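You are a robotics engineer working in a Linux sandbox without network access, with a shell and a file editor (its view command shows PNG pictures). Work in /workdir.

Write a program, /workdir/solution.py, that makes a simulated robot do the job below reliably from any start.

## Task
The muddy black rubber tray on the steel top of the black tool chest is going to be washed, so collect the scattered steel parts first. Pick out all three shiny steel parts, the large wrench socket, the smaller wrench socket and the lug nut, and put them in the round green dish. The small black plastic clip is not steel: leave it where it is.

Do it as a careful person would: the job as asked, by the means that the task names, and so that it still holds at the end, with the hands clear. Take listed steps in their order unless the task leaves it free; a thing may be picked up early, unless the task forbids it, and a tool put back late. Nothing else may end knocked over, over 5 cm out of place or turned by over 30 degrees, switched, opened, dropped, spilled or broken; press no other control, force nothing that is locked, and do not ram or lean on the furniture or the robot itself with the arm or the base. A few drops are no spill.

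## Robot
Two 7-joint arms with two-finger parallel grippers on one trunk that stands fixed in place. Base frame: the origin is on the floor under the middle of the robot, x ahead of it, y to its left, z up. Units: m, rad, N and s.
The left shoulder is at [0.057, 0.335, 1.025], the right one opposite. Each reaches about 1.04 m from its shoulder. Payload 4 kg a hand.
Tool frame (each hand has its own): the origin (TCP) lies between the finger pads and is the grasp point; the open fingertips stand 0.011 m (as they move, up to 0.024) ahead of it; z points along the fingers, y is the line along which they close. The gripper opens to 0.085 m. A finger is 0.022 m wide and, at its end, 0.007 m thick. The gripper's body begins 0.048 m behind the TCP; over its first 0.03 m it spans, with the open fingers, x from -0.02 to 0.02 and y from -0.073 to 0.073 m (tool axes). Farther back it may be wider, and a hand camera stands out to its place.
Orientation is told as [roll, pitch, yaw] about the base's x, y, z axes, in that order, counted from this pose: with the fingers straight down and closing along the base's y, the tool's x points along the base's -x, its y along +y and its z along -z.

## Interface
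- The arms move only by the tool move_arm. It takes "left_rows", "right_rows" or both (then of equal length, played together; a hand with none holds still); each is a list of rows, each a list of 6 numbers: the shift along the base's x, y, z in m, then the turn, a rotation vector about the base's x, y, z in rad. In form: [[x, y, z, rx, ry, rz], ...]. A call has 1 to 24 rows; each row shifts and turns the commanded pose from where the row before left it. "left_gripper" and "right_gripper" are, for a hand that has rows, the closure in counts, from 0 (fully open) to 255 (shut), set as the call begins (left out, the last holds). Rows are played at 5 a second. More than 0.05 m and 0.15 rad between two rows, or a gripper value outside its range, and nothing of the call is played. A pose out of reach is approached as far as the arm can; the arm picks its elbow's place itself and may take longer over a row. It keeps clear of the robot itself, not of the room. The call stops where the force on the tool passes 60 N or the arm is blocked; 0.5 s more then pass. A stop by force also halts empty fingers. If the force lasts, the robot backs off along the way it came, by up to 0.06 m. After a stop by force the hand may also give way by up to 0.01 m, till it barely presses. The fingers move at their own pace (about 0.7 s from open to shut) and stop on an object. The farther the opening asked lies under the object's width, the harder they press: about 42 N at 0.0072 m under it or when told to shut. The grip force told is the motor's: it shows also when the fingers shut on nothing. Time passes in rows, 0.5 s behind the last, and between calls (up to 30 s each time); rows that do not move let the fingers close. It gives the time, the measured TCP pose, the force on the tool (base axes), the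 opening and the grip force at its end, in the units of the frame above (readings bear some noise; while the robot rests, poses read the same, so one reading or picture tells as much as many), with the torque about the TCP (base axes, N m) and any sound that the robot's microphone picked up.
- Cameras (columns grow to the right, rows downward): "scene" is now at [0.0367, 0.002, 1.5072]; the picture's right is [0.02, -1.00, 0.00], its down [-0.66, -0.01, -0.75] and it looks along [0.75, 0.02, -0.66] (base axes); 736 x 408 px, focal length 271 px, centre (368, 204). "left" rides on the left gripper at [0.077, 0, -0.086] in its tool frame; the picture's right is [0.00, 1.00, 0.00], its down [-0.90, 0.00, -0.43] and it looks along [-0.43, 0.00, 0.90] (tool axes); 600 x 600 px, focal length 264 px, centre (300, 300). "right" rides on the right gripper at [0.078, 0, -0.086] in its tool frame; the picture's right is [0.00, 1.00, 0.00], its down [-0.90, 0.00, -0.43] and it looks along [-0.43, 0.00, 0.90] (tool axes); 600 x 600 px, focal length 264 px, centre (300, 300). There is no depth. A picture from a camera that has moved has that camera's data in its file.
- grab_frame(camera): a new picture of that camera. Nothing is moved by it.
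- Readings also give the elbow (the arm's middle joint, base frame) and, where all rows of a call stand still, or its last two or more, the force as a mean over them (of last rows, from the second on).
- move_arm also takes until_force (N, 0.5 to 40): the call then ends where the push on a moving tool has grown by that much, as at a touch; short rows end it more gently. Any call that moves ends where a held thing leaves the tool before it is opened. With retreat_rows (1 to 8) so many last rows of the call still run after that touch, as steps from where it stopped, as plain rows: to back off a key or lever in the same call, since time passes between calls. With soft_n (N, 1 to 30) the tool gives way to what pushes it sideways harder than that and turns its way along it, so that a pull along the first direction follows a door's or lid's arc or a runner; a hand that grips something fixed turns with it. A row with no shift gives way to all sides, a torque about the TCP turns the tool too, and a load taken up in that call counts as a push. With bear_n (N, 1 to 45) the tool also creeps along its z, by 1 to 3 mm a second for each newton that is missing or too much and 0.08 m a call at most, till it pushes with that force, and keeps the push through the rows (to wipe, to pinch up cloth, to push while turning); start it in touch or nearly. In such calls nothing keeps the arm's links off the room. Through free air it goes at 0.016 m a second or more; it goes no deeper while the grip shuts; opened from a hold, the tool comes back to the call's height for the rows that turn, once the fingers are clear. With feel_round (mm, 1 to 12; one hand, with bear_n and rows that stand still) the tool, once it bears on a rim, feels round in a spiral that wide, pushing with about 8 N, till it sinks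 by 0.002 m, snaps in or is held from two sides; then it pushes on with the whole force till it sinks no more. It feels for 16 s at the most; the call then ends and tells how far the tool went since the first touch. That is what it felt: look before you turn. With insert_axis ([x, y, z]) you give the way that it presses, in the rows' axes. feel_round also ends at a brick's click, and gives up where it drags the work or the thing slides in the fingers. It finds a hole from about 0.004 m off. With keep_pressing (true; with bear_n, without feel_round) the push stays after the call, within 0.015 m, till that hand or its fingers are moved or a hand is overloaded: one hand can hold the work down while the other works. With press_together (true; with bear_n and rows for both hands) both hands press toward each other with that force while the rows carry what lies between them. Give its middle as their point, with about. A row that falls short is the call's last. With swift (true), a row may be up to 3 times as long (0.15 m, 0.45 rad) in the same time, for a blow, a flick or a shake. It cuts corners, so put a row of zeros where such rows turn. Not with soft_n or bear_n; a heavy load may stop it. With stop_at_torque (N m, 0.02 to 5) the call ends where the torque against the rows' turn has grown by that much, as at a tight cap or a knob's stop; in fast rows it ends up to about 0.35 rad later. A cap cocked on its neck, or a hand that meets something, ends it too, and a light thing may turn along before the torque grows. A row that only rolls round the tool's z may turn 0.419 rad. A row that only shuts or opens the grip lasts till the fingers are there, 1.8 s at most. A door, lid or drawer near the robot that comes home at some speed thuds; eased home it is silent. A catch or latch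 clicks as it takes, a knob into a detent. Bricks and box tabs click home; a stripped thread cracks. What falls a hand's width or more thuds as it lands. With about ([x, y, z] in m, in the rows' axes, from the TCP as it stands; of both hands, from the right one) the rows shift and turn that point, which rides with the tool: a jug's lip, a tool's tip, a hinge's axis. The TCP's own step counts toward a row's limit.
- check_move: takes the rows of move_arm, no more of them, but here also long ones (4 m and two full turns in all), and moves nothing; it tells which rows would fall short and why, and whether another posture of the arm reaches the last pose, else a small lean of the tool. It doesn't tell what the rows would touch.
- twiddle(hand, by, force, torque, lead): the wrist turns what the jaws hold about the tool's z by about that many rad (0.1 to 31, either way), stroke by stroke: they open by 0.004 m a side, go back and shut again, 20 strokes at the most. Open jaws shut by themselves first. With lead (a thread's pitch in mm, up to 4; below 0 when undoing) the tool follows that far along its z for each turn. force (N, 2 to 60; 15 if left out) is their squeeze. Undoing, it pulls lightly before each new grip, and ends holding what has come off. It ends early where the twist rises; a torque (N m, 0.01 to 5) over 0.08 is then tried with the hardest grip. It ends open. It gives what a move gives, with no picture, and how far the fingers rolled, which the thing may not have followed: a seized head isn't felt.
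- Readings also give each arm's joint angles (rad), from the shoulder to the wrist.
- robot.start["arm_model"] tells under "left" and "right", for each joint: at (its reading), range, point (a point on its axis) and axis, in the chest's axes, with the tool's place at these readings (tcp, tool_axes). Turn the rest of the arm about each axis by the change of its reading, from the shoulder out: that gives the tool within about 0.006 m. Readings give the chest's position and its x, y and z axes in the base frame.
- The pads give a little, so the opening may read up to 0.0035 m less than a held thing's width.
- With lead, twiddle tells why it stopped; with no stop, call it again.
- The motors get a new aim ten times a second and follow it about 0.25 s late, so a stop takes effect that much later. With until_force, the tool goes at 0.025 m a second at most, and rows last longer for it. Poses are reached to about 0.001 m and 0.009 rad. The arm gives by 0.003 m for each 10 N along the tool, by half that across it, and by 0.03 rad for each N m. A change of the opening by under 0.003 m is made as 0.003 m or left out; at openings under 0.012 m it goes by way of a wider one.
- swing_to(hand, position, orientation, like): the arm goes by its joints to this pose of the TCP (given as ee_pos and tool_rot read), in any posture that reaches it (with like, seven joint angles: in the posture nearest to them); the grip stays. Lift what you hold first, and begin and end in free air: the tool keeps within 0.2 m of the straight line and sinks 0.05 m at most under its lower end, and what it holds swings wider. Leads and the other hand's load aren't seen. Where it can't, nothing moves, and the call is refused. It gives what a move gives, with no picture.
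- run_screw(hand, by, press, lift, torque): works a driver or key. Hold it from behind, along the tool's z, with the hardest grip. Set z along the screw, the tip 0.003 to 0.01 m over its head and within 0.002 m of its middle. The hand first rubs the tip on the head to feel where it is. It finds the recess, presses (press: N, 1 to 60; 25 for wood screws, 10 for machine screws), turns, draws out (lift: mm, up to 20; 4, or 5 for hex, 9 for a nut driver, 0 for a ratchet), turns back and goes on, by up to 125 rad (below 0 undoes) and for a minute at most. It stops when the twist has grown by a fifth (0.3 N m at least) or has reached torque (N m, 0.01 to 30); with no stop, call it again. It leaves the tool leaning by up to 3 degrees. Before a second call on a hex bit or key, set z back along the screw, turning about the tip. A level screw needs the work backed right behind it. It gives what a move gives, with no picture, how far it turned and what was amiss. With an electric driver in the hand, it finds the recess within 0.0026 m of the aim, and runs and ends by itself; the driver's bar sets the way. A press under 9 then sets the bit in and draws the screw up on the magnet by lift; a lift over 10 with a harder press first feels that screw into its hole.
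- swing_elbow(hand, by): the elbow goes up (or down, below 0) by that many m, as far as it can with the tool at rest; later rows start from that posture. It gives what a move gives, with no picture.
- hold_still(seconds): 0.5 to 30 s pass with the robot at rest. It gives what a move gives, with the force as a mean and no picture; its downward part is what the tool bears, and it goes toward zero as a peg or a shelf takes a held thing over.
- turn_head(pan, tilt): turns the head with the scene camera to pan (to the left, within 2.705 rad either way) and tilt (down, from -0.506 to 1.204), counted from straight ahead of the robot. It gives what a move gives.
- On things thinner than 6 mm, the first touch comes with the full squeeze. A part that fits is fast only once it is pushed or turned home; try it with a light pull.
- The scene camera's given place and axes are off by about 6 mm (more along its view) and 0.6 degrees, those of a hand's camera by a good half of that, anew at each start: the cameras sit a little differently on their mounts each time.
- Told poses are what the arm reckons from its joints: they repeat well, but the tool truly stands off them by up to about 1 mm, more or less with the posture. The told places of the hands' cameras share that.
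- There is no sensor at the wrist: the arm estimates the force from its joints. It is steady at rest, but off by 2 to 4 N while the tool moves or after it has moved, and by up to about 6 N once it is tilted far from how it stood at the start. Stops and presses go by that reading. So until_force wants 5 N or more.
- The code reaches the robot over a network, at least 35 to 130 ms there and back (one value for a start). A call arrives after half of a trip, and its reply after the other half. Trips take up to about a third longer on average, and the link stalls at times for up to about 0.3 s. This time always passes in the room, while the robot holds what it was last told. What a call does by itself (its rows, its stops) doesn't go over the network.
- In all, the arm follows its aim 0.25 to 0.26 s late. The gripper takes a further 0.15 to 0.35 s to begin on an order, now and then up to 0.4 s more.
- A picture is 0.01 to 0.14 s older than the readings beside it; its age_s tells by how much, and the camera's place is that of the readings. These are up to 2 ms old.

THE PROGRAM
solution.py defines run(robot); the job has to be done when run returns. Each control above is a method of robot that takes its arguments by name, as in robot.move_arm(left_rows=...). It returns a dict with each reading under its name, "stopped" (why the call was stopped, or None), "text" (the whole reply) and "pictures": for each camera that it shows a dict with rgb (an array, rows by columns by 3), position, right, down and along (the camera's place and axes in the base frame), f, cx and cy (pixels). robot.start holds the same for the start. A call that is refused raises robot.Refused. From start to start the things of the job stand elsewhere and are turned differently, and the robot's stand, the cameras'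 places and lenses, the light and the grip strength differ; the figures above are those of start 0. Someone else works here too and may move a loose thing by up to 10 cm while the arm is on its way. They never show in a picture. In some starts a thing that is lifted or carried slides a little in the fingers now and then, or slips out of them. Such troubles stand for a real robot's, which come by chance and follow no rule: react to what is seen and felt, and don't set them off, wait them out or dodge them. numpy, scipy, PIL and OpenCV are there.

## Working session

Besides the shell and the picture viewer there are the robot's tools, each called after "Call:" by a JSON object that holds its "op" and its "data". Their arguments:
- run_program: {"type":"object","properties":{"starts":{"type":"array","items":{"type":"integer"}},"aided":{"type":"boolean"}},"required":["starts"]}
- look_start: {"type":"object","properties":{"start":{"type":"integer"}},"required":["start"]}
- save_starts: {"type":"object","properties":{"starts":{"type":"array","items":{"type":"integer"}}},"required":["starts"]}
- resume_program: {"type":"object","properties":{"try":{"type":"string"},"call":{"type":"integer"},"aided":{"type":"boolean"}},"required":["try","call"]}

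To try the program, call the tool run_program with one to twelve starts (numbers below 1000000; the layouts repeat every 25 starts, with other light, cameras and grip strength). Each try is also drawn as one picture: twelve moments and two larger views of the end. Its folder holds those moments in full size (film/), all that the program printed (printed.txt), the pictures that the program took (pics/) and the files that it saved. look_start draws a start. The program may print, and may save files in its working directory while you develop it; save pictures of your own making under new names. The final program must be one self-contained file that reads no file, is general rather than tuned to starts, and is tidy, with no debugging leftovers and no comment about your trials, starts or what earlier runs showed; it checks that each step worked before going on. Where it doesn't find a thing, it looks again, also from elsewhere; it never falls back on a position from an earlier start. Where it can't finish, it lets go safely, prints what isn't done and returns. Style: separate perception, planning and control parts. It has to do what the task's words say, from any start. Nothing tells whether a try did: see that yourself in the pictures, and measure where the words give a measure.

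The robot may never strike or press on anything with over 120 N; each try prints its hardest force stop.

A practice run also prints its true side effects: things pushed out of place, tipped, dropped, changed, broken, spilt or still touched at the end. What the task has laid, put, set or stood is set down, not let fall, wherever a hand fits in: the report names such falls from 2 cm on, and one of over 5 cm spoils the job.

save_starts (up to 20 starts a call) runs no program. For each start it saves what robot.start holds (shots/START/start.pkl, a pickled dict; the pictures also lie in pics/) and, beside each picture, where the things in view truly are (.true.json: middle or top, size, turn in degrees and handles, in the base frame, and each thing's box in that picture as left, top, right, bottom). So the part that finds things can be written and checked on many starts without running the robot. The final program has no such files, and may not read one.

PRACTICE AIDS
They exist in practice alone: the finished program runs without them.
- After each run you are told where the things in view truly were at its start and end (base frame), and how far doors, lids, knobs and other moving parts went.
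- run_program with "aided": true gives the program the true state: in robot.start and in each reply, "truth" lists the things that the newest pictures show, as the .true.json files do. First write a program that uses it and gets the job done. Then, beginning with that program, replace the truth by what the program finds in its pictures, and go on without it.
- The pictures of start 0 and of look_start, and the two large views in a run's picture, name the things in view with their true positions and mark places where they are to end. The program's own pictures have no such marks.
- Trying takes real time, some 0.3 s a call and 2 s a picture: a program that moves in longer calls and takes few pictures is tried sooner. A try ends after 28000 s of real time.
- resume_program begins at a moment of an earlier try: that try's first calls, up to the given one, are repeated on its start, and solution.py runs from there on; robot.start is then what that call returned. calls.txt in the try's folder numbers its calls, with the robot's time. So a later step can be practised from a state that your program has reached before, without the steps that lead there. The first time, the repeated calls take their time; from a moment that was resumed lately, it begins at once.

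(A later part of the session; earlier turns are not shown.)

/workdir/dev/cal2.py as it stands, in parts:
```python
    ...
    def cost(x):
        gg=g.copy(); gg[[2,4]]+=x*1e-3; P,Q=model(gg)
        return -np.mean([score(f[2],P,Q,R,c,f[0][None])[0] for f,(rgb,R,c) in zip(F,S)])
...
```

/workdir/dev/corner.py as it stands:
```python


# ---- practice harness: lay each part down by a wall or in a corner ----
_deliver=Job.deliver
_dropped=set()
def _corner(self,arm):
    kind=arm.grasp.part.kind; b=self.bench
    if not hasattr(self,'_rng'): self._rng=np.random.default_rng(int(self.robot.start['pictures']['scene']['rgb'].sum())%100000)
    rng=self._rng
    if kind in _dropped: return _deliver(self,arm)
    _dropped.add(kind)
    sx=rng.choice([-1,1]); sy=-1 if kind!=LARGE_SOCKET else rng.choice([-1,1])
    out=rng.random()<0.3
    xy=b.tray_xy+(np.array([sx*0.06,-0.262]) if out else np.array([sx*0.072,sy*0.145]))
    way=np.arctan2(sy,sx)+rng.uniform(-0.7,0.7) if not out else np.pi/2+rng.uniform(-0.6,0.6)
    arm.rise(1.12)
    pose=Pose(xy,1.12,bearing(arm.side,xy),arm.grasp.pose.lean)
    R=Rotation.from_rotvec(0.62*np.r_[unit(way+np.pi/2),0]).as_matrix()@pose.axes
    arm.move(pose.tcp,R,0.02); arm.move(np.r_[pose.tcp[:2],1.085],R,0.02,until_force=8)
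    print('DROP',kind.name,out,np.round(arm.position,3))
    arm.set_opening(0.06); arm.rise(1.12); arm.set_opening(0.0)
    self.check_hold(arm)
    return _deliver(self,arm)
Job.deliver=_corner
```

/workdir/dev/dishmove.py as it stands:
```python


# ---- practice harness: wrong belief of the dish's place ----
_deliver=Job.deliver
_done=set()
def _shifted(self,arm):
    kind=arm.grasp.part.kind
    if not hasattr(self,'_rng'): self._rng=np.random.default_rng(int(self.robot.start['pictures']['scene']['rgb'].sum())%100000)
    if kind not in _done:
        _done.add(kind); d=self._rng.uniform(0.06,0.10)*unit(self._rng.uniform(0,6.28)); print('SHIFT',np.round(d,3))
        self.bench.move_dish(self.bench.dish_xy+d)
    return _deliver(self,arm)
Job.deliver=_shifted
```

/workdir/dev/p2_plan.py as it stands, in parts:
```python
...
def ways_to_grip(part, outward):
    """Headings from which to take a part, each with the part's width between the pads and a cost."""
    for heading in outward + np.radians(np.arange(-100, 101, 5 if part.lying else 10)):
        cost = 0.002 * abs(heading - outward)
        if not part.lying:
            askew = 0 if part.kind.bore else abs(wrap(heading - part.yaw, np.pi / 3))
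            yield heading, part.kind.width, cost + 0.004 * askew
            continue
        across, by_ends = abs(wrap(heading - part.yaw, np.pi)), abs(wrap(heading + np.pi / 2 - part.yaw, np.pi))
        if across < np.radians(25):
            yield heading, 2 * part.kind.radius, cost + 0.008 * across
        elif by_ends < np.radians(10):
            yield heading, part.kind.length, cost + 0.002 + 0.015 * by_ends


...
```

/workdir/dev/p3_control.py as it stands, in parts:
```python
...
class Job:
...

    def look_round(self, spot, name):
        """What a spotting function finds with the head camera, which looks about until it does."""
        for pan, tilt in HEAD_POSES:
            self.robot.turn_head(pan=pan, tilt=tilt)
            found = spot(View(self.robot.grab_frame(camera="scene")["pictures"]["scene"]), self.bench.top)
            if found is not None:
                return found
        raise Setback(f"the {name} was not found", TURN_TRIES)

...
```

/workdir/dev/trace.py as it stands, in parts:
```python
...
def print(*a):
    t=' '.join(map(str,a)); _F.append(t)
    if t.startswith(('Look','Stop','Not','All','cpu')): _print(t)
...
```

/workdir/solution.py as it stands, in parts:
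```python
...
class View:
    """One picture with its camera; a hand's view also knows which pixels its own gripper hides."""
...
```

```bash
cd /workdir && sed -n 1000,1300p solution.py
```

```text
            tray = find_tray(views, bench)
            bench.tray_xy, bench.tray_yaw = tray or (bench.tray_xy, bench.tray_yaw)
            for kind in sorted(missing, key=lambda kind: -kind.width):
                part = match_part(Part(kind, bench.tray_xy), 0.22, views, bench)
                if part.score >= 1:
                    bench.parts[kind] = part
                    missing.remove(kind)
            self.update_clip(views)
            if tray and not missing and bench.clip_xy is not None:
                break
        return views

    def update_clip(self, views):
        xy = find_clip(views, self.bench)
        if xy is not None:
            self.bench.clip_xy = xy

    def survey_dish(self):
        """Spots the dish while the arms are out of the way, then measures it from close by; gives those views."""
        for arm in self.arms.values():
            arm.park(self.bench)
        self.bench.move_dish(self.look_round(spot_dish, "dish"))
        views = self.look_at(self.bench.dish_xy, DISH_VIEWS)
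        self.update_dish(views)
        return views

    def prepare(self):
        for arm in self.arms.values():
            arm.unfold(self.bench)
        self.bench.tray_xy, self.bench.tray_yaw = self.look_round(spot_tray, "tray")
        dish_views = self.survey_dish()
        self.first_views = dish_views + self.survey_tray()
        self.update_dish(dish_views)        # once more, now that the chest's height is known

    def update_neighbours(self, kind, spot, reach, views):
        """Takes note of where the other small things round a spot now are; they may have been moved."""
        bench = self.bench
        for other in bench.other_parts(kind):
            if distance(other.xy, spot) < reach:
                seen = match_part(other, 0.012, views, bench)
                if seen.score < 1:
                    moved = seek_part(other.kind, other.xy, 0.06, views, bench, self.first_views)
                    seen = moved if moved.score >= 1 else seen
                if seen.score > 0.6:
                    bench.parts[other.kind] = seen
        self.update_clip(views)

    def inspect(self, kind, spot, offsets):
        """The best match of a part round a spot."""
        views = self.look_at(spot, offsets)
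        self.update_dish(views)
        self.update_neighbours(kind, spot, SEARCH_REACH, views)
        return seek_part(kind, spot, SEARCH_REACH, views, self.bench, self.first_views)

    def locate(self, kind):
        """Finds a part from close by: first where it is thought to be, then farther and farther off."""
        bench = self.bench
        known = bench.parts.get(kind, Part(kind, bench.tray_xy))
        if known.score > 0:
            views = self.look_at(known.xy, CLOSE_VIEWS)
            part = match_part(known, 0.012, views, bench)
            if part.score >= (0.6 if kind in self.set_down else 1):
                bench.parts[kind] = part
                self.update_neighbours(kind, part.xy, 0.07, views)
                return part
        likeliest = bench.parts[kind] = replace(known, score=0.0)
        for spot in search_spots(known.xy, bench):
            part = self.inspect(kind, spot, WIDE_VIEWS)
            if part.score > 0.65:
                part = self.inspect(kind, part.xy, CLOSE_VIEWS)
            likeliest = max(likeliest, part, key=lambda match: match.score)
            if likeliest.score >= 1:
                break
        if likeliest.score < 0.75:
            raise Setback(f"the {kind.name} was not found", TURN_TRIES)
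        bench.parts[kind] = likeliest
        return likeliest

    # ---- handling --------------------------------------------------------------------

    def hover_pose(self, pose):
        return replace(pose, z=self.bench.top + HOVER)

    def choose_grasp(self, part, least_room):
        """The best grasp that leaves the fingers enough room and that an arm can reach, or None."""
        roomy = [grasp for room, grasp in plan_grasps(part, self.bench, self.blocked) if room >= least_room]
        asked = set()
        for grasp in roomy:
            if (grasp.side, grasp.pose.heading) not in asked:
                asked.add((grasp.side, grasp.pose.heading))
                if self.take_arm(grasp.side).reaches(self.hover_pose(grasp.pose), grasp.pose):
                    return grasp
        return None

    def pick(self, arm, grasp):
        bench, name = self.bench, grasp.part.kind.name
        arm.travel(self.hover_pose(grasp.pose), bench)
        part = match_part(grasp.part, 0.012, [arm.look()], bench)
        if part.score < 0.6 * min(grasp.part.score, 1):
            raise Setback(f"the {name} is not under the hand")
        if not part.lying:
            grasp = replace(grasp, part=part, pose=replace(grasp.pose, xy=grasp.pose.xy + part.xy - grasp.part.xy))
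        pose = grasp.pose
        arm.set_opening(grasp.opening)
        arm.move(replace(pose, z=pose.z + 0.045).tcp, pose.axes, 0.02)
        arm.move(pose.tcp, pose.axes, 0.02, until_force=8)
        self.blocked.append(grasp)
        if distance(arm.position, pose.tcp) > 0.006:
            raise Setback(f"the fingers met something beside the {name}")
        arm.set_opening(0.0)
        if not arm.grips(grasp.width):
            arm.set_opening(grasp.opening)
            raise Setback(f"the fingers did not close on the {name}")
        self.blocked.pop()
        self.set_down.discard(part.kind)
        arm.grasp = replace(grasp, above_foot=grasp.above_foot + arm.position[2] - pose.z)

    def check_hold(self, arm):
        if arm.grips(arm.grasp.width):
            return
        kind = arm.grasp.part.kind
        if arm.opening > EMPTY_OPENING:
            self.put_down(arm)
        arm.grasp, self.bench.parts[kind] = None, Part(kind, arm.between_pads)
        raise Setback(f"the {kind.name} slipped from the fingers")

    def carry(self, arm, pose):
        """Takes the held part straight to a pose, as long as it stays in the fingers."""
        for _ in range(3):
            stopped = arm.move(pose.tcp, pose.axes, 0.02)
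            self.check_hold(arm)
            if not stopped:
                return
        raise Setback(f"the {arm.side} hand was stopped on its way: {stopped}")

    def look_at_hold(self, arm):
        """Looks at how the held part hangs, since it may have slid; gives the view."""
        view = arm.look()
        self.check_hold(arm)
        grasp, ahead = arm.grasp, arm.axes[:2, 2]
        here = replace(grasp.pose, xy=arm.between_pads, z=arm.position[2], heading=np.arctan2(ahead[1], ahead[0]))
        part = grasp.part_at(here)
        hold = None if part.lying else measure_sag(part, here.z - grasp.above_foot, view, self.bench)
        if hold is not None:
            arm.grasp = replace(grasp, pose=here, part=hold[0], above_foot=grasp.above_foot + hold[1])
        return view

    def lift(self, arm, margin):
        """Takes the held part up clear of the rims and looks at it there; gives the view."""
        arm.rise(carry_height(arm.grasp, arm.between_pads, arm.between_pads, self.bench, margin))
        self.check_hold(arm)
        return self.look_at_hold(arm)

    def go_over(self, arm, pose, margin):
        """Carries the held part, as low as is safe, to above a pose; tells whether the arm got there."""
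        z = carry_height(arm.grasp, arm.between_pads, pose.xy, self.bench, margin)
        arm.rise(z)
        self.check_hold(arm)
        self.carry(arm, replace(pose, z=z))
        return distance(arm.between_pads, pose.xy) < 0.005

    def approach_dish(self, arm):
        """Carries the held part to just short of the dish, and from there looks at both."""
        for _ in range(3):
            dish_xy = self.bench.dish_xy
            short = dish_xy + DISH_STANDOFF * (arm.between_pads - dish_xy) / distance(arm.between_pads, dish_xy)
            self.go_over(arm, replace(self.choose_place(arm, plan_into_dish), xy=short), CARRY_MARGIN)
            if not self.update_dish([self.look_at_hold(arm)]):
                break
            if distance(self.bench.dish_xy, dish_xy) < 0.02:
                return
        self.free_hands()
        self.survey_dish()
        raise Setback("the dish was not where it had been")

    def choose_place(self, arm, plan, shunned=()):
        pose = plan(arm.grasp, self.bench, shunned)
        if pose is None:
            raise Setback(f"no place for the {arm.grasp.part.kind.name} is in reach")
        return pose

    def lower(self, arm, pose):
        """Lowers the held part until it bears on something; tells whether that is the floor."""
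        for _ in range(3):
            stopped = arm.move(replace(pose, z=pose.z - 0.010).tcp, pose.axes, 0.01, until_force=6)
            self.check_hold(arm)
            if not stopped or "left the tool" not in stopped:
                break
        if arm.position[2] > pose.z + 0.008:
            self.look_at_hold(arm)
        return arm.position[2] - arm.grasp.above_foot < self.bench.floor(pose.xy) + 0.014

    def let_go(self, arm, pose):
        part, arm.grasp = arm.grasp.part_at(pose), None
        self.bench.parts[part.kind] = replace(part, score=1.0)
        arm.set_opening(arm.opening + 2 * RELEASE_SLACK)
        arm.rise(self.bench.top + HOVER)

    def put_down(self, arm):
        """Sets the held part down on whatever is under it."""
        arm.move(np.array([*arm.position[:2], self.bench.top + 0.02]), arm.axes, 0.01, until_force=6)
        self.let_go(arm, replace(arm.grasp.pose, xy=arm.between_pads))

    def set_down_by(self, arm, plan, margin):
        """Sets the held part down where a plan says; where it meets something too early, at another place."""
        shunned = []
        for _ in range(3):
            pose = self.choose_place(arm, plan, shunned)
            if self.go_over(arm, pose, margin) and self.lower(arm, pose):
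                return self.let_go(arm, pose)
            shunned.append(pose.xy)
            self.update_dish([self.lift(arm, margin)])
        raise Setback(f"the {arm.grasp.part.kind.name} met something on its way down")

    def deliver(self, arm):
        """Lifts the gripped part and takes it to the dish or, where that is out of reach, toward it on the tray."""
        gripped, kind = arm.grasp, arm.grasp.part.kind
        self.lift(arm, DISH_MARGIN if self.bench.in_dish(gripped.part) else CARRY_MARGIN)
        if arm.grasp.above_foot > gripped.above_foot + 0.015:
            self.put_down(arm)
            raise Setback(f"the {kind.name} slid down to the fingertips")
        for_dish = lean_for_dish(arm.side, self.bench)
        if for_dish is None or for_dish > gripped.pose.lean:
            return self.set_down_by(arm, plan_onto_tray, CARRY_MARGIN)
        if distance(arm.between_pads, self.bench.dish_xy) > DISH_STANDOFF:
            self.approach_dish(arm)
        self.set_down_by(arm, plan_into_dish, DISH_MARGIN)
        self.set_down.add(kind)

    def free_hands(self):
        """After a setback: sets down what a hand still holds, on the tray or else where it is, and lifts the hands."""
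        for arm in self.arms.values():
            if arm.grasp is not None:
                with suppress(Setback):
                    self.set_down_by(arm, plan_onto_tray, CARRY_MARGIN)
            if arm.grasp is not None:
                self.put_down(arm)
            arm.rise(self.bench.top + HOVER)

    # ---- the whole job ---------------------------------------------------------------

    def advance(self, kind):
        """Looks at a part and, unless it has been set down in the dish, takes it there or a stage nearer."""
        part = self.locate(kind)
        there = self.bench.in_dish(part)
        grasp = None if there and kind in self.set_down else self.choose_grasp(part, 0.003 if there else -0.006)
        if grasp is not None:
            arm = self.take_arm(grasp.side)
            self.pick(arm, grasp)
            self.deliver(arm)
        elif there:
            self.in_dish.add(kind)
        else:
            raise Setback(f"there is no room to grip the {kind.name}", 3)

    def check_dish(self):
        """A last look: a part that the dish no longer shows has to be looked for again."""
        views = self.look_at(self.bench.dish_xy, CLOSE_VIEWS)
        self.update_dish(views)
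        for kind in list(self.in_dish):
            seen = confirm_part(self.bench.parts[kind], views, self.bench)
            if seen is None or not self.bench.in_dish(seen):
                self.in_dish.remove(kind)

    def collect(self):
        tries, checks = dict.fromkeys(ORDER, 0), 2
        while True:
            waiting = [kind for kind in ORDER if kind not in self.in_dish and tries[kind] < MAX_TRIES]
            if not waiting:
                if not checks:
                    return
                checks -= 1
                before = len(self.in_dish)
                self.check_dish()
                if len(self.in_dish) == before:
                    return
                continue
            kind = min(waiting, key=lambda kind: tries[kind] // TURN_TRIES)
            try:
                self.advance(kind)
                tries[kind] += 0.5
            except Setback as setback:
                print(f"Looking again: {setback}.")
                tries[kind] += setback.weight
                self.free_hands()


def run(robot):
    job = Job(robot)
    try:
        job.prepare()
        job.collect()
    except (Setback, robot.Refused) as trouble:
        print(f"Stopped: {trouble}.")
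        with suppress(robot.Refused):
            job.free_hands()
    for arm in job.arms.values():
        with suppress(Setback, robot.Refused):
            arm.park(job.bench)
    left = [kind.name for kind in ORDER if kind not in job.in_dish]
    print(f"Not done, not seen in the dish: {', '.join(left)}." if left else "All three steel parts are in the dish.")
```

```bash
cd /workdir && python3 - <<'EOF'
import re
p='dev/p3_control.py'
s=open(p).read()
s=s.replace('''    def look_round(self, spot, name):
        """What a spotting function finds with the head camera, which looks about until it does."""''','''    def look_round(self, spotter, name):
        """What a spotting function finds with the head camera, which looks about until it does."""''')
s=s.replace('found = spot(View(self.robot','found = spotter(View(self.robot')
open(p,'w').write(s)
p='dev/p2_plan.py'
s=open(p).read()
s=s.replace('''    """Headings from which to take a part, each with the part's width between the pads and a cost."""
''','''    """Headings from which to take a part, each with the part's width between the pads and a cost.

    A standing nut is best approached square to a flat, a lying part along its axis or else by its ends.
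    """
''')
open(p,'w').write(s)
EOF
sh dev/build.sh && python3 - <<'EOF'
import ast,re,collections
src=open('/workdir/solution.py').read()
t=ast.parse(src)
names=collections.Counter()
for n in ast.walk(t):
    if isinstance(n,ast.Name) and isinstance(n.ctx,ast.Load): names[n.id]+=1
    if isinstance(n,ast.Attribute) and isinstance(n.ctx,ast.Load): names[n.attr]+=1
defs=[]
for n in ast.walk(t):
    if isinstance(n,(ast.FunctionDef,ast.ClassDef)): defs.append((n.name,n.lineno))
    if isinstance(n,ast.Name) and isinstance(n.ctx,ast.Store): defs.append((n.id,n.lineno))
    if isinstance(n,ast.Attribute) and isinstance(n.ctx,ast.Store): defs.append((n.attr,n.lineno))
    if isinstance(n,(ast.Import,ast.ImportFrom)):
        for a in n.names: defs.append((a.asname or a.name,n.lineno))
print('unused:',[(d,l) for d,l in defs if names[d]==0 and d!='_' and not d.startswith('__')])
for f in ast.walk(t):
    if isinstance(f,ast.FunctionDef):
        loads={n.id for n in ast.walk(f) if isinstance(n,ast.Name) and isinstance(n.ctx,ast.Load)}
        stores={n.id for n in ast.walk(f) if isinstance(n,ast.Name) and isinstance(n.ctx,ast.Store)}
        args={a.arg for a in f.args.args}
        u=[x for x in (stores|args)-loads if x not in('_','self','cls')]
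        if u: print(f.name,f.lineno,u)
print('long:',[i+1 for i,l in enumerate(src.splitlines()) if len(l)>120])
print(re.findall(r'truth|open\(|pickle|harness|trace',src))
EOF
python3 -c "import sys; sys.path.insert(0,'/workdir'); import solution; print('ok')"; cat dev/build.sh
```

```text
1303 solution.py
unused: [('run', 1290)]
long: []
[]
ok
cd /workdir/dev
cat p0_head.py p1_percept.py p2_plan.py p3_control.py > ../solution.py
[ -n "$1" ] && cat trace.py >> ../solution.py
[ "$1" = d ] && cat drops.py >> ../solution.py
[ "$1" = c ] && cat corner.py >> ../solution.py
[ "$1" = m ] && cat dishmove.py >> ../solution.py
cd ..; python -c "import solution" && wc -l solution.py
```

Call:
{"op": "run_program", "data": {"starts": [12,13,14,15,16,17,18,19,20,21,22,23], "aided": false}}

```text
start 12: the program ran to its end; ended at 226 s after 160 calls; force stops 0; side effects: none; picture: runs/016_start12/film.png
truly, at the start (base frame, m): socket middle [0.715, 0.304, 1.043], turned -90.0 degrees; detergent dish middle [0.691, -0.241, 1.031], turned 8.0 degrees; socket middle [0.635, 0.074, 1.041], turned -90.0 degrees; lug nut middle [0.725, 0.184, 1.039], turned -90.0 degrees; chest lock knob middle [0.479, -0.035, 0.947], turned to 0.0 degrees (shut 0.0, open 90.0); chest key middle [0.57, -0.259, 1.02], turned -90.0 degrees
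truly, at the end (base frame, m): socket middle [0.664, -0.236, 1.04], turned -91.0 degrees; detergent dish middle [0.691, -0.241, 1.031], turned 8.0 degrees; socket middle [0.723, -0.247, 1.038], turned -119.0 degrees; lug nut middle [0.696, -0.213, 1.036], turned -108.0 degrees; chest key middle [0.57, -0.259, 1.02], turned -90.0 degrees; trim clip middle [0.615, 0.224, 1.032], turned -90.0 degrees
truly, parts that move: chest lock knob turns from 0 (shut) to 90 (open) degrees: 0 at the start, 0 to 0 on the way, 0 at the end; wide top chest drawer slides from 0 (shut) to 464 (open) mm: 0 at the start, 0 to 0 on the way, 0 at the end; tablet power key slides from 0 (shut) to 3 (open) mm: -0 at the start, -0 to -0 on the way, -0 at the end; tablet screen turns from 0 (shut) to 115 (open) degrees: 110.1 at the start, 110.1 to 110.1 on the way, 110.1 at the end; first left chest drawer slides from 0 (shut) to 464 (open) mm: 0 at the start, 0 to 0 on the way, 0 at the end; first right chest drawer slides from 0 (shut) to 464 (open) mm: 0 at the start, 0 to 0 on the way, 0 at the end
Looking again: the dish was not where it had been.
All three steel parts are in the dish.

start 13: the program ran to its end; ended at 177 s after 147 calls; force stops 0; side effects: none; picture: runs/016_start13/film.png
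truly, at the start (base frame, m): socket middle [0.756, 0.19, 1.043], turned -90.0 degrees; detergent dish middle [0.806, -0.273, 1.031], turned -145.0 degrees; socket middle [0.676, -0.04, 1.041], turned -90.0 degrees; lug nut middle [0.766, 0.07, 1.039], turned -90.0 degrees; chest lock knob middle [0.479, -0.085, 0.947], turned to 0.0 degrees (shut 0.0, open 90.0); chest key middle [0.57, -0.309, 1.02], turned -90.0 degrees
truly, at the end (base frame, m): socket middle [0.791, -0.278, 1.04], turned -104.0 degrees; detergent dish middle [0.806, -0.273, 1.031], turned -145.0 degrees; socket middle [0.838, -0.283, 1.038], turned -126.0 degrees; lug nut middle [0.816, -0.247, 1.036], turned -113.0 degrees; chest key middle [0.57, -0.309, 1.02], turned -90.0 degrees; foam cannon head middle [0.65, 0.779, 0.966], turned -90.0 degrees
truly, parts that move: chest lock knob turns from 0 (shut) to 90 (open) degrees: 0 at the start, 0 to 0 on the way, 0 at the end; wide top chest drawer slides from 0 (shut) to 464 (open) mm: 0 at the start, 0 to 0 on the way, 0 at the end; tablet power key slides from 0 (shut) to 3 (open) mm: -0 at the start, -0 to -0 on the way, -0 at the end; tablet screen turns from 0 (shut) to 115 (open) degrees: 110.1 at the start, 110.1 to 110.1 on the way, 110.1 at the end; first right chest drawer slides from 0 (shut) to 464 (open) mm: 0 at the start, 0 to 0 on the way, 0 at the end; first left chest drawer slides from 0 (shut) to 464 (open) mm: 0 at the start, 0 to 0 on the way, 0 at the end
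Looking again: the smaller socket is not under the hand.
All three steel parts are in the dish.

start 14: the program ran to its end; ended at 290 s after 229 calls; force stops 0; side effects: none; picture: runs/016_start14/film.png
truly, at the start (base frame, m): socket middle [0.615, 0.257, 1.043], turned -90.0 degrees; detergent dish middle [0.591, -0.198, 1.031], turned -168.0 degrees; socket middle [0.535, 0.027, 1.041], turned -90.0 degrees; lug nut middle [0.625, 0.137, 1.039], turned -90.0 degrees; chest key middle [0.47, -0.209, 1.02], turned -90.0 degrees; chest lock knob middle [0.379, 0.015, 0.947], turned to 0.0 degrees (shut 0.0, open 90.0); trim clip middle [0.515, 0.177, 1.032], turned -90.0 degrees; molded floor liner middle [0.575, 0.137, 1.03], turned -90.0 degrees
truly, at the end (base frame, m): socket middle [0.575, -0.21, 1.04], turned -81.0 degrees; detergent dish middle [0.591, -0.198, 1.031], turned -168.0 degrees; socket middle [0.626, -0.195, 1.038], turned -114.0 degrees; lug nut middle [0.587, -0.172, 1.036], turned -103.0 degrees; chest key middle [0.47, -0.209, 1.02], turned -90.0 degrees; trim clip middle [0.515, 0.177, 1.032], turned -90.0 degrees
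truly, parts that move: chest lock knob turns from 0 (shut) to 90 (open) degrees: 0 at the start, 0 to 0 on the way, 0 at the end; wide top chest drawer slides from 0 (shut) to 464 (open) mm: 0 at the start, 0 to 0 on the way, 0 at the end; tablet power key slides from 0 (shut) to 3 (open) mm: -0 at the start, -0 to -0 on the way, -0 at the end; tablet screen turns from 0 (shut) to 115 (open) degrees: 110.1 at the start, 110.1 to 110.1 on the way, 110.1 at the end; first right chest drawer slides from 0 (shut) to 464 (open) mm: 0 at the start, 0 to 0 on the way, 0 at the end; first left chest drawer slides from 0 (shut) to 464 (open) mm: 0 at the start, 0 to 0 on the way, 0 at the end
Looking again: the dish was not where it had been.
Looking again: the dish was not where it had been.
Looking again: the dish was not where it had been.
All three steel parts are in the dish.

start 15: the program ran to its end; ended at 162 s after 121 calls; force stops 0; side effects: none; picture: runs/016_start15/film.png
truly, at the start (base frame, m): socket middle [0.715, 0.121, 1.043], turned -90.0 degrees; detergent dish middle [0.645, -0.376, 1.031], turned 96.0 degrees; socket middle [0.635, -0.109, 1.041], turned -90.0 degrees; lug nut middle [0.725, 0.001, 1.039], turned -90.0 degrees; chest key middle [0.57, -0.259, 1.02], turned -90.0 degrees; trim clip middle [0.615, 0.041, 1.032], turned -90.0 degrees; chest lock knob middle [0.479, -0.035, 0.947], turned to 0.0 degrees (shut 0.0, open 90.0); molded floor liner middle [0.675, 0.001, 1.03], turned -90.0 degrees
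truly, at the end (base frame, m): socket middle [0.626, -0.376, 1.04], turned -113.0 degrees; detergent dish middle [0.645, -0.376, 1.031], turned 96.0 degrees; socket middle [0.676, -0.385, 1.038], turned -115.0 degrees; lug nut middle [0.654, -0.346, 1.036], turned -121.0 degrees; chest key middle [0.57, -0.259, 1.02], turned -90.0 degrees
truly, parts that move: chest lock knob turns from 0 (shut) to 90 (open) degrees: 0 at the start, 0 to 0 on the way, 0 at the end; wide top chest drawer slides from 0 (shut) to 464 (open) mm: 0 at the start, 0 to 0 on the way, 0 at the end; tablet power key slides from 0 (shut) to 3 (open) mm: -0 at the start, -0 to -0 on the way, -0 at the end; tablet screen turns from 0 (shut) to 115 (open) degrees: 110.1 at the start, 110.1 to 110.1 on the way, 110.1 at the end; first right chest drawer slides from 0 (shut) to 464 (open) mm: 0 at the start, 0 to 0 on the way, 0 at the end; first left chest drawer slides from 0 (shut) to 464 (open) mm: 0 at the start, 0 to 0 on the way, 0 at the end
All three steel parts are in the dish.

start 16: the program ran to its end; ended at 154 s after 121 calls; force stops 0; side effects: none; picture: runs/016_start16/film.png
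truly, at the start (base frame, m): socket middle [0.631, 0.19, 1.043], turned -90.0 degrees; detergent dish middle [0.651, -0.346, 1.031], turned 41.0 degrees; socket middle [0.551, -0.04, 1.041], turned -90.0 degrees; lug nut middle [0.641, 0.07, 1.039], turned -90.0 degrees; chest key middle [0.52, -0.309, 1.02], turned -90.0 degrees; chest lock knob middle [0.429, -0.085, 0.947], turned to 0.0 degrees (shut 0.0, open 90.0); trim clip middle [0.531, 0.11, 1.032], turned -90.0 degrees; molded floor liner middle [0.591, 0.07, 1.03], turned -90.0 degrees
truly, at the end (base frame, m): socket middle [0.636, -0.348, 1.04], turned -115.0 degrees; detergent dish middle [0.651, -0.346, 1.031], turned 41.0 degrees; socket middle [0.685, -0.355, 1.038], turned -123.0 degrees; lug nut middle [0.66, -0.316, 1.036], turned -117.0 degrees; chest key middle [0.52, -0.309, 1.02], turned -90.0 degrees; foam cannon head middle [0.6, 0.779, 0.966], turned -90.0 degrees
truly, parts that move: chest lock knob turns from 0 (shut) to 90 (open) degrees: 0 at the start, 0 to 0 on the way, 0 at the end; wide top chest drawer slides from 0 (shut) to 464 (open) mm: 0 at the start, 0 to 0 on the way, 0 at the end; tablet power key slides from 0 (shut) to 3 (open) mm: -0 at the start, -0 to -0 on the way, -0 at the end; tablet screen turns from 0 (shut) to 115 (open) degrees: 110.1 at the start, 110.1 to 110.1 on the way, 110.1 at the end; first right chest drawer slides from 0 (shut) to 464 (open) mm: 0 at the start, 0 to 0 on the way, 0 at the end; first left chest drawer slides from 0 (shut) to 464 (open) mm: 0 at the start, 0 to 0 on the way, 0 at the end
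All three steel parts are in the dish.

start 17: the program ran to its end; ended at 187 s after 152 calls; force stops 0; side effects: none; picture: runs/016_start17/film.png
truly, at the start (base frame, m): socket middle [0.615, 0.255, 1.043], turned -90.0 degrees; detergent dish middle [0.577, -0.172, 1.031], turned 173.0 degrees; socket middle [0.535, 0.025, 1.041], turned -90.0 degrees; lug nut middle [0.625, 0.135, 1.039], turned -90.0 degrees; chest lock knob middle [0.379, -0.085, 0.947], turned to 0.0 degrees (shut 0.0, open 90.0); chest key middle [0.47, -0.309, 1.02], turned -90.0 degrees; trim clip middle [0.515, 0.175, 1.032], turned -90.0 degrees; molded floor liner middle [0.575, 0.135, 1.03], turned -90.0 degrees; foam cannon head middle [0.55, 0.779, 0.966], turned -90.0 degrees
truly, at the end (base frame, m): socket middle [0.564, -0.18, 1.04], turned -118.0 degrees; detergent dish middle [0.577, -0.172, 1.031], turned 174.0 degrees; socket middle [0.612, -0.168, 1.038], turned -111.0 degrees; lug nut middle [0.592, -0.15, 1.036], turned -102.0 degrees; chest key middle [0.47, -0.309, 1.02], turned -90.0 degrees; foam cannon head middle [0.55, 0.779, 0.966], turned -90.0 degrees; trim clip middle [0.515, 0.175, 1.032], turned -90.0 degrees
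truly, parts that move: chest lock knob turns from 0 (shut) to 90 (open) degrees: 0 at the start, 0 to 0 on the way, 0 at the end; wide top chest drawer slides from 0 (shut) to 464 (open) mm: 0 at the start, 0 to 0 on the way, 0 at the end; tablet power key slides from 0 (shut) to 3 (open) mm: -0 at the start, -0 to -0 on the way, -0 at the end; tablet screen turns from 0 (shut) to 115 (open) degrees: 110.1 at the start, 110.1 to 110.1 on the way, 110.1 at the end; first left chest drawer slides from 0 (shut) to 464 (open) mm: 0 at the start, 0 to 0 on the way, 0 at the end
Looking again: the lug nut slipped from the fingers.
All three steel parts are in the dish.

start 18: the program ran to its end; ended at 276 s after 195 calls; force stops 0; side effects: none; picture: runs/016_start18/film.png
truly, at the start (base frame, m): socket middle [0.768, 0.24, 1.043], turned -90.0 degrees; detergent dish middle [0.686, -0.311, 1.031], turned 162.0 degrees; socket middle [0.688, 0.01, 1.041], turned -90.0 degrees; lug nut middle [0.778, 0.12, 1.039], turned -90.0 degrees; chest key middle [0.57, -0.259, 1.02], turned -90.0 degrees; chest lock knob middle [0.479, -0.035, 0.947], turned to 0.0 degrees (shut 0.0, open 90.0)
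truly, at the end (base frame, m): socket middle [0.666, -0.319, 1.04], turned -114.0 degrees; detergent dish middle [0.686, -0.311, 1.031], turned 162.0 degrees; socket middle [0.721, -0.315, 1.038], turned -117.0 degrees; lug nut middle [0.69, -0.284, 1.036], turned -115.0 degrees; chest key middle [0.57, -0.259, 1.02], turned -90.0 degrees
truly, parts that move: chest lock knob turns from 0 (shut) to 90 (open) degrees: 0 at the start, 0 to 0 on the way, 0 at the end; wide top chest drawer slides from 0 (shut) to 464 (open) mm: 0 at the start, 0 to 0 on the way, 0 at the end; tablet power key slides from 0 (shut) to 3 (open) mm: -0 at the start, -0 to -0 on the way, -0 at the end; tablet screen turns from 0 (shut) to 115 (open) degrees: 110.1 at the start, 110.1 to 110.1 on the way, 110.1 at the end; first right chest drawer slides from 0 (shut) to 464 (open) mm: 0 at the start, 0 to 0 on the way, 0 at the end; first left chest drawer slides from 0 (shut) to 464 (open) mm: 0 at the start, 0 to 0 on the way, 0 at the end
Looking again: the dish was not where it had been.
Looking again: the dish was not where it had been.
All three steel parts are in the dish.

start 19: the program ran to its end; ended at 185 s after 147 calls; force stops 0; side effects: none; picture: runs/016_start19/film.png
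truly, at the start (base frame, m): socket middle [0.615, 0.17, 1.043], turned -90.0 degrees; detergent dish middle [0.628, -0.421, 1.031], turned 136.0 degrees; socket middle [0.535, -0.06, 1.041], turned -90.0 degrees; lug nut middle [0.625, 0.05, 1.039], turned -90.0 degrees; chest key middle [0.47, -0.259, 1.02], turned -90.0 degrees; trim clip middle [0.515, 0.09, 1.032], turned -90.0 degrees; molded floor liner middle [0.575, 0.05, 1.03], turned -90.0 degrees; chest lock knob middle [0.379, -0.035, 0.947], turned to 0.0 degrees (shut 0.0, open 90.0)
truly, at the end (base frame, m): socket middle [0.612, -0.417, 1.04], turned -122.0 degrees; detergent dish middle [0.628, -0.421, 1.031], turned 136.0 degrees; socket middle [0.661, -0.434, 1.038], turned -129.0 degrees; lug nut middle [0.643, -0.394, 1.036], turned -106.0 degrees; chest key middle [0.47, -0.259, 1.02], turned -90.0 degrees; foam cannon head middle [0.55, 0.829, 0.966], turned -90.0 degrees
truly, parts that move: chest lock knob turns from 0 (shut) to 90 (open) degrees: 0 at the start, 0 to 0 on the way, 0 at the end; wide top chest drawer slides from 0 (shut) to 464 (open) mm: 0 at the start, 0 to 0 on the way, 0 at the end; tablet power key slides from 0 (shut) to 3 (open) mm: -0 at the start, -0 to -0 on the way, -0 at the end; tablet screen turns from 0 (shut) to 115 (open) degrees: 110.1 at the start, 110.1 to 110.1 on the way, 110.1 at the end; first right chest drawer slides from 0 (shut) to 464 (open) mm: 0 at the start, 0 to 0 on the way, 0 at the end; first left chest drawer slides from 0 (shut) to 464 (open) mm: 0 at the start, 0 to 0 on the way, 0 at the end
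Looking again: the lug nut is not under the hand.
All three steel parts are in the dish.

start 20: the program ran to its end; ended at 154 s after 123 calls; force stops 0; side effects: none; picture: runs/016_start20/film.png
truly, at the start (base frame, m): socket middle [0.555, 0.29, 1.043], turned -90.0 degrees; detergent dish middle [0.764, -0.184, 1.031], turned 77.0 degrees; socket middle [0.475, 0.06, 1.041], turned -90.0 degrees; lug nut middle [0.565, 0.17, 1.039], turned -90.0 degrees; chest key middle [0.47, -0.209, 1.02], turned -90.0 degrees; chest lock knob middle [0.379, 0.015, 0.947], turned to 0.0 degrees (shut 0.0, open 90.0); molded floor liner middle [0.515, 0.17, 1.03], turned -90.0 degrees; trim clip middle [0.455, 0.21, 1.032], turned -90.0 degrees
truly, at the end (base frame, m): socket middle [0.742, -0.192, 1.04], turned -129.0 degrees; detergent dish middle [0.764, -0.184, 1.031], turned 77.0 degrees; socket middle [0.797, -0.185, 1.038], turned -122.0 degrees; lug nut middle [0.766, -0.151, 1.036], turned -107.0 degrees; trim clip middle [0.455, 0.21, 1.032], turned -90.0 degrees; chest key middle [0.47, -0.209, 1.02], turned -90.0 degrees
truly, parts that move: chest lock knob turns from 0 (shut) to 90 (open) degrees: 0 at the start, 0 to 0 on the way, 0 at the end; tablet power key slides from 0 (shut) to 3 (open) mm: -0 at the start, -0 to -0 on the way, -0 at the end; wide top chest drawer slides from 0 (shut) to 464 (open) mm: 0 at the start, 0 to 0 on the way, 0 at the end; tablet screen turns from 0 (shut) to 115 (open) degrees: 110.1 at the start, 110.1 to 110.1 on the way, 110.1 at the end; first left chest drawer slides from 0 (shut) to 464 (open) mm: 0 at the start, 0 to 0 on the way, 0 at the end; first right chest drawer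 slides from 0 (shut) to 464 (open) mm: 0 at the start, 0 to 0 on the way, 0 at the end
All three steel parts are in the dish.

start 21: the program ran to its end; ended at 181 s after 138 calls; force stops 0; side effects: none; picture: runs/016_start21/film.png
truly, at the start (base frame, m): socket middle [0.615, 0.245, 1.043], turned -90.0 degrees; detergent dish middle [0.536, -0.432, 1.031], turned 4.0 degrees; socket middle [0.535, 0.015, 1.041], turned -90.0 degrees; lug nut middle [0.625, 0.125, 1.039], turned -90.0 degrees; chest key middle [0.47, -0.209, 1.02], turned -90.0 degrees; chest lock knob middle [0.379, 0.015, 0.947], turned to 0.0 degrees (shut 0.0, open 90.0); trim clip middle [0.515, 0.165, 1.032], turned -90.0 degrees; molded floor liner middle [0.575, 0.125, 1.03], turned -90.0 degrees
truly, at the end (base frame, m): socket middle [0.517, -0.42, 1.04], turned -146.0 degrees; detergent dish middle [0.536, -0.432, 1.031], turned 4.0 degrees; socket middle [0.568, -0.455, 1.038], turned -136.0 degrees; lug nut middle [0.557, -0.405, 1.036], turned -128.0 degrees; chest key middle [0.47, -0.209, 1.02], turned -90.0 degrees
truly, parts that move: chest lock knob turns from 0 (shut) to 90 (open) degrees: 0 at the start, 0 to 0 on the way, 0 at the end; wide top chest drawer slides from 0 (shut) to 464 (open) mm: 0 at the start, 0 to 0 on the way, 0 at the end; tablet power key slides from 0 (shut) to 3 (open) mm: -0 at the start, -0 to -0 on the way, -0 at the end; tablet screen turns from 0 (shut) to 115 (open) degrees: 110.1 at the start, 110.1 to 110.1 on the way, 110.1 at the end; first right chest drawer slides from 0 (shut) to 464 (open) mm: 0 at the start, 0 to 0 on the way, 0 at the end; first left chest drawer slides from 0 (shut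) to 464 (open) mm: 0 at the start, 0 to 0 on the way, 0 at the end
All three steel parts are in the dish.

start 22: the program ran to its end; ended at 160 s after 124 calls; force stops 0; side effects: none; picture: runs/016_start22/film.png
truly, at the start (base frame, m): socket middle [0.633, 0.24, 1.043], turned -90.0 degrees; detergent dish middle [0.676, -0.36, 1.031], turned 64.0 degrees; socket middle [0.553, 0.01, 1.041], turned -90.0 degrees; lug nut middle [0.643, 0.12, 1.039], turned -90.0 degrees; chest key middle [0.52, -0.259, 1.02], turned -90.0 degrees; chest lock knob middle [0.429, -0.035, 0.947], turned to 0.0 degrees (shut 0.0, open 90.0); trim clip middle [0.533, 0.16, 1.032], turned -90.0 degrees; molded floor liner middle [0.593, 0.12, 1.03], turned -90.0 degrees
truly, at the end (base frame, m): socket middle [0.658, -0.361, 1.04], turned -117.0 degrees; detergent dish middle [0.676, -0.36, 1.031], turned 64.0 degrees; socket middle [0.709, -0.37, 1.038], turned -128.0 degrees; lug nut middle [0.685, -0.332, 1.036], turned -119.0 degrees; chest key middle [0.52, -0.259, 1.02], turned -90.0 degrees; foam cannon head middle [0.6, 0.829, 0.966], turned -90.0 degrees
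truly, parts that move: chest lock knob turns from 0 (shut) to 90 (open) degrees: 0 at the start, 0 to 0 on the way, 0 at the end; wide top chest drawer slides from 0 (shut) to 464 (open) mm: 0 at the start, 0 to 0 on the way, 0 at the end; tablet power key slides from 0 (shut) to 3 (open) mm: -0 at the start, -0 to -0 on the way, -0 at the end; tablet screen turns from 0 (shut) to 115 (open) degrees: 110.1 at the start, 110.1 to 110.1 on the way, 110.1 at the end; first right chest drawer slides from 0 (shut) to 464 (open) mm: 0 at the start, 0 to 0 on the way, 0 at the end; first left chest drawer slides from 0 (shut) to 464 (open) mm: 0 at the start, 0 to 0 on the way, 0 at the end
All three steel parts are in the dish.

start 23: the program ran to its end; ended at 169 s after 123 calls; force stops 0; side effects: none; picture: runs/016_start23/film.png
truly, at the start (base frame, m): socket middle [0.715, 0.273, 1.043], turned -90.0 degrees; detergent dish middle [0.793, -0.185, 1.031], turned -53.0 degrees; socket middle [0.635, 0.043, 1.041], turned -90.0 degrees; lug nut middle [0.725, 0.153, 1.039], turned -90.0 degrees; chest key middle [0.57, -0.259, 1.02], turned -90.0 degrees; chest lock knob middle [0.479, -0.035, 0.947], turned to 0.0 degrees (shut 0.0, open 90.0)
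truly, at the end (base frame, m): socket middle [0.776, -0.188, 1.04], turned -102.0 degrees; detergent dish middle [0.793, -0.185, 1.031], turned -53.0 degrees; socket middle [0.828, -0.183, 1.038], turned -113.0 degrees; lug nut middle [0.791, -0.153, 1.036], turned -106.0 degrees; chest key middle [0.57, -0.259, 1.02], turned -90.0 degrees
truly, parts that move: chest lock knob turns from 0 (shut) to 90 (open) degrees: 0 at the start, 0 to 0 on the way, 0 at the end; wide top chest drawer slides from 0 (shut) to 464 (open) mm: 0 at the start, 0 to 0 on the way, 0 at the end; tablet power key slides from 0 (shut) to 3 (open) mm: -0 at the start, -0 to -0 on the way, -0 at the end; tablet screen turns from 0 (shut) to 115 (open) degrees: 110.1 at the start, 110.1 to 110.1 on the way, 110.1 at the end; first left chest drawer slides from 0 (shut) to 464 (open) mm: 0 at the start, 0 to 0 on the way, 0 at the end
All three steel parts are in the dish.
```

```bash
cd /workdir && ls runs/016_start14 runs/016_start14/pics | head -80; cut -c1-150 runs/016_start14/calls.txt | sed -n 35,110p
```

```text
runs/016_start14:
calls.txt
film
film.png
pics
printed.txt
solution.py

runs/016_start14/pics:
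000_left.json
000_left.png
000_right.json
000_right.png
000_scene.json
000_scene.png
006_scene.json
006_scene.png
008_scene.json
008_scene.png
011_right.json
011_right.png
015_right.json
015_right.png
018_right.json
018_right.png
022_right.json
022_right.png
025_right.json
025_right.png
029_right.json
029_right.png
033_right.json
033_right.png
036_right.json
036_right.png
041_right.json
041_right.png
049_right.json
049_right.png
053_right.json
053_right.png
061_right.json
061_right.png
065_right.json
065_right.png
068_right.json
068_right.png
072_right.json
072_right.png
076_right.json
076_right.png
085_right.json
085_right.png
089_right.json
089_right.png
097_right.json
097_right.png
101_right.json
101_right.png
104_right.json
104_right.png
108_right.json
108_right.png
112_right.json
112_right.png
120_right.json
120_right.png
124_right.json
124_right.png
132_scene.json
132_scene.png
135_right.json
135_right.png
138_right.json
138_right.png
142_right.json
142_right.png
145_right.json
145_right.png
148_right.json
35 52.2 s move_arm
36 53.0 s move_arm
37 55.3 s move_arm
38 57.5 s move_arm
39 58.6 s move_arm
40 59.7 s hold_still
41 59.8 s grab_frame
42 62.2 s move_arm
43 63.3 s hold_still
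44 63.3 s grab_frame
45 65.6 s move_arm
46 68.2 s move_arm
47 69.4 s move_arm
48 70.6 s move_arm
49 72.1 s move_arm
50 73.2 s hold_still
51 73.2 s grab_frame
52 74.2 s move_arm
53 75.3 s hold_still
54 75.3 s grab_frame
55 77.6 s move_arm
56 78.6 s hold_still
57 78.7 s grab_frame
58 79.7 s move_arm
59 80.8 s hold_still
60 80.8 s grab_frame
61 81.5 s check_move
62 82.5 s move_arm
63 83.6 s hold_still
64 83.6 s grab_frame
65 85.0 s move_arm
66 85.8 s move_arm
67 88.2 s move_arm
68 89.6 s move_arm
69 90.8 s move_arm
70 91.8 s hold_still
71 91.9 s grab_frame
72 96.1 s move_arm
73 97.1 s hold_still
74 97.2 s grab_frame
75 99.8 s move_arm
76 102.5 s move_arm
77 103.6 s move_arm
78 104.8 s move_arm
79 106.3 s move_arm
80 107.3 s hold_still
81 107.4 s grab_frame
82 108.4 s move_arm
83 109.5 s hold_still
84 109.5 s grab_frame
85 112.5 s move_arm
86 113.5 s hold_still
87 113.6 s grab_frame
88 114.8 s move_arm
89 115.8 s hold_still
90 115.9 s grab_frame
91 116.6 s check_move
92 117.6 s move_arm
93 118.6 s hold_still
94 118.7 s grab_frame
95 119.9 s move_arm
96 120.7 s move_arm
97 123.1 s move_arm
98 125.0 s move_arm
99 126.3 s move_arm
100 127.4 s hold_still
101 127.4 s grab_frame
102 132.5 s move_arm
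103 133.5 s hold_still
104 133.6 s grab_frame
105 136.6 s move_arm
106 139.3 s move_arm
107 140.5 s move_arm
108 141.7 s move_arm
109 146.4 s move_arm
110 147.5 s turn_head
```

View /workdir/runs/016_start14/film.png

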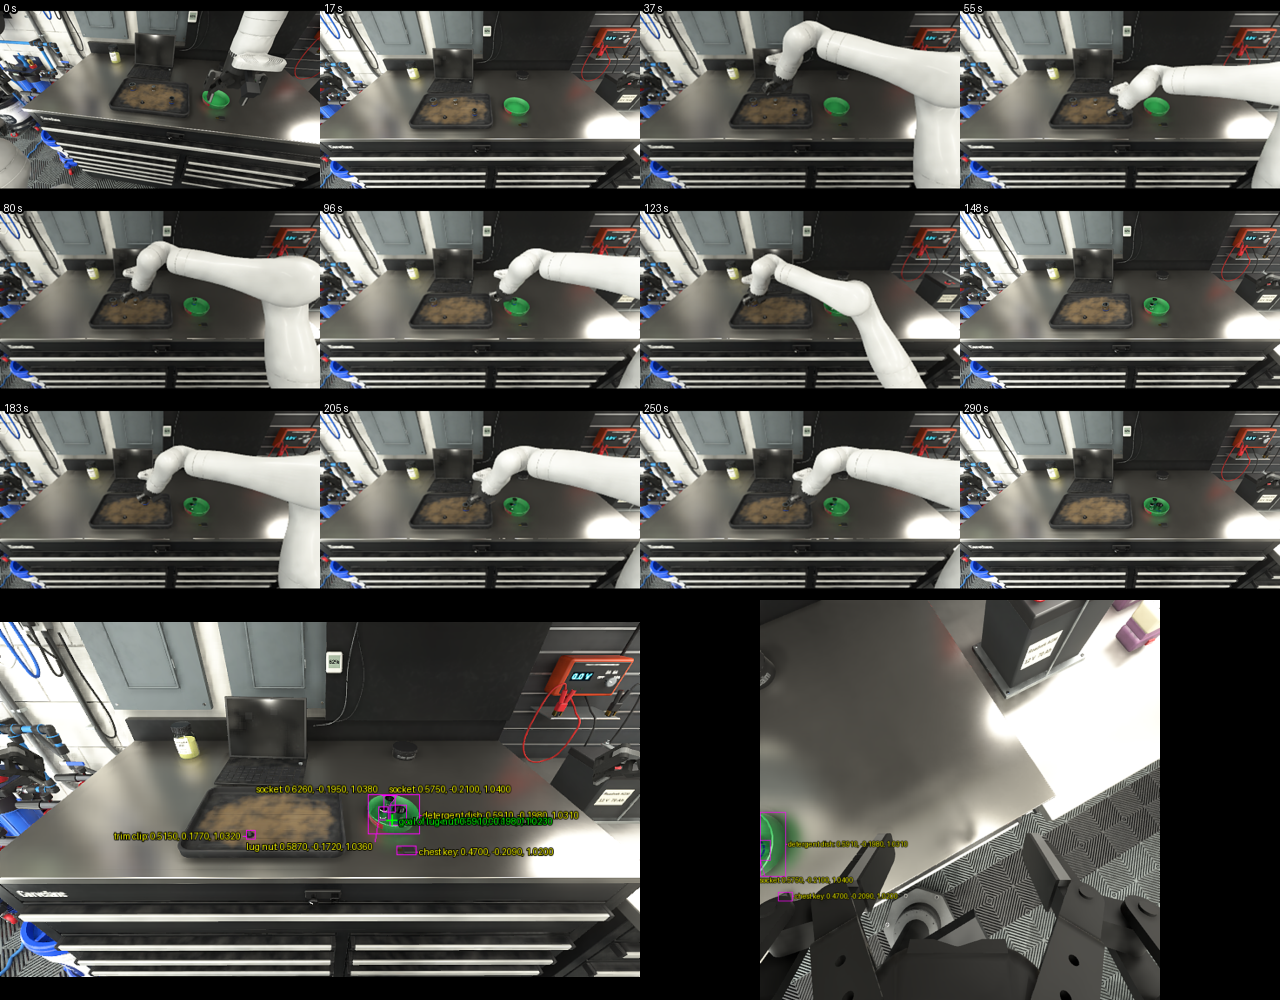

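```bash
cd /workdir && ls runs/016_start14/pics/*.png | xargs -n1 basename | tr '\n' ' '; echo; cat dev/sheet.py; cat runs/016_start14/pics/124_right.json; echo; ls runs/016_start12/pics/*.png | xargs -n1 basename | tr '\n' ' '; echo;  ls runs/016_start18/pics/*.png | xargs -n1 basename | tr '\n' ' '; cat dev/data.py
```

```text
000_left.png 000_right.png 000_scene.png 006_scene.png 008_scene.png 011_right.png 015_right.png 018_right.png 022_right.png 025_right.png 029_right.png 033_right.png 036_right.png 041_right.png 049_right.png 053_right.png 061_right.png 065_right.png 068_right.png 072_right.png 076_right.png 085_right.png 089_right.png 097_right.png 101_right.png 104_right.png 108_right.png 112_right.png 120_right.png 124_right.png 132_scene.png 135_right.png 138_right.png 142_right.png 145_right.png 148_right.png 153_right.png 161_right.png 164_right.png 173_scene.png 176_right.png 179_right.png 182_right.png 186_right.png 189_right.png 193_right.png 201_right.png 204_right.png 212_scene.png 215_right.png 218_right.png 221_right.png 225_right.png 228_right.png 232_right.png 240_right.png 243_right.png 251_right.png 254_right.png 257_right.png 260_right.png 
import sys,pickle,numpy as np,cv2
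L=pickle.load(open(f'/workdir/runs/{sys.argv[1]}/log.pkl','rb'))
idx=[int(a) for a in sys.argv[2:]]
tiles=[]
for i in idx:
    im=np.asarray(L[i]['pic']['rgb'])[...,:3].astype(np.uint8)
    im=cv2.resize(im,(500,500))
    cv2.putText(im,f"{i} t={L[i].get('time')}",(5,20),0,0.7,(255,255,0),2)
    tiles.append(im)
while len(tiles)%3: tiles.append(np.zeros_like(tiles[0]))
out=np.vstack([np.hstack(tiles[k:k+3]) for k in range(0,len(tiles),3)])
cv2.imwrite('/tmp/sheet.png',out[...,::-1])
{"position": [0.5995, -0.0856, 1.2162], "right": [0.804, -0.5946, 0.0017], "down": [-0.586, -0.793, -0.1665], "along": [0.1004, 0.1328, -0.9861], "f": 263.5, "cx": 300.0, "cy": 300.0, "age_s": 0.042}
000_left.png 000_right.png 000_scene.png 006_scene.png 008_scene.png 011_right.png 015_right.png 018_right.png 022_right.png 025_right.png 029_right.png 033_right.png 036_right.png 041_right.png 049_right.png 053_right.png 061_right.png 065_right.png 068_right.png 072_right.png 076_right.png 085_right.png 089_right.png 100_scene.png 103_right.png 107_right.png 110_right.png 114_right.png 117_right.png 122_right.png 130_right.png 133_right.png 142_right.png 145_right.png 150_left.png 153_left.png 157_left.png 165_left.png 169_left.png 178_right.png 181_right.png 184_right.png 187_right.png 
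000_left.png 000_right.png 000_scene.png 006_scene.png 008_scene.png 011_right.png 015_right.png 018_right.png 022_right.png 025_right.png 029_right.png 033_right.png 036_right.png 041_right.png 049_right.png 053_right.png 062_right.png 065_right.png 069_right.png 072_right.png 077_right.png 085_right.png 089_right.png 098_scene.png 101_right.png 105_right.png 108_right.png 112_right.png 115_right.png 119_right.png 128_right.png 131_right.png 139_right.png 143_right.png 148_left.png 151_left.png 157_right.png 165_right.png 168_right.png 176_scene.png 179_right.png 182_right.png 185_right.png 189_right.png 192_right.png 196_right.png 204_right.png 207_right.png 215_right.png 218_right.png 221_right.png 224_right.png import pickle,glob,numpy as np,sys,types
def load(parts=('p0_head','p1_percept')):
    m=types.ModuleType('S'); sys.modules['S']=m
    exec(compile(''.join(open(f'/workdir/dev/{p}.py').read() for p in parts),'S','exec'),m.__dict__); return m
def named(truth):
    out={}
    for t in truth or []:
        n=t['name']
        if n=='socket': n='big' if min(t['size'])>0.033 else 'small'
        out[n]=t
    return out
def runs(pat='runs/00[456]_*'):
    for d in sorted(glob.glob('/workdir/'+pat)):
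        try: yield d.split('/')[-1],pickle.load(open(d+'/log.pkl','rb'))
        except FileNotFoundError: pass
def view(S,e,err=None):
    if e['cam']=='scene': return S.View(e['pic'])
    return S.View(e['pic'],(0,0,0) if err is None else err[e['cam']],e['pose'],e['width'])
def calib(S,L):
    err={}
    for h in ('left','right'):
        E=[e for e in L if e['cam']==h and e['width']>0.084][:4]
        err[h]=S.find_mount_error([view(S,e) for e in E])
    return err
```

```bash
cd /workdir && python3 - <<'EOF'
import cv2,numpy as np
fs=['016_start14/pics/089_right','016_start14/pics/124_right','016_start14/pics/243_right','016_start12/pics/089_right','016_start18/pics/089_right','016_start18/pics/168_right']
t=[]
for f in fs:
    im=cv2.resize(cv2.imread(f'runs/{f}.png'),(500,500)); cv2.putText(im,f[4:],(5,20),0,0.6,(0,255,255),2); t.append(im)
cv2.imwrite('/tmp/sheet.png',np.vstack([np.hstack(t[:3]),np.hstack(t[3:])]))
EOF
```

```text
(no output)
```

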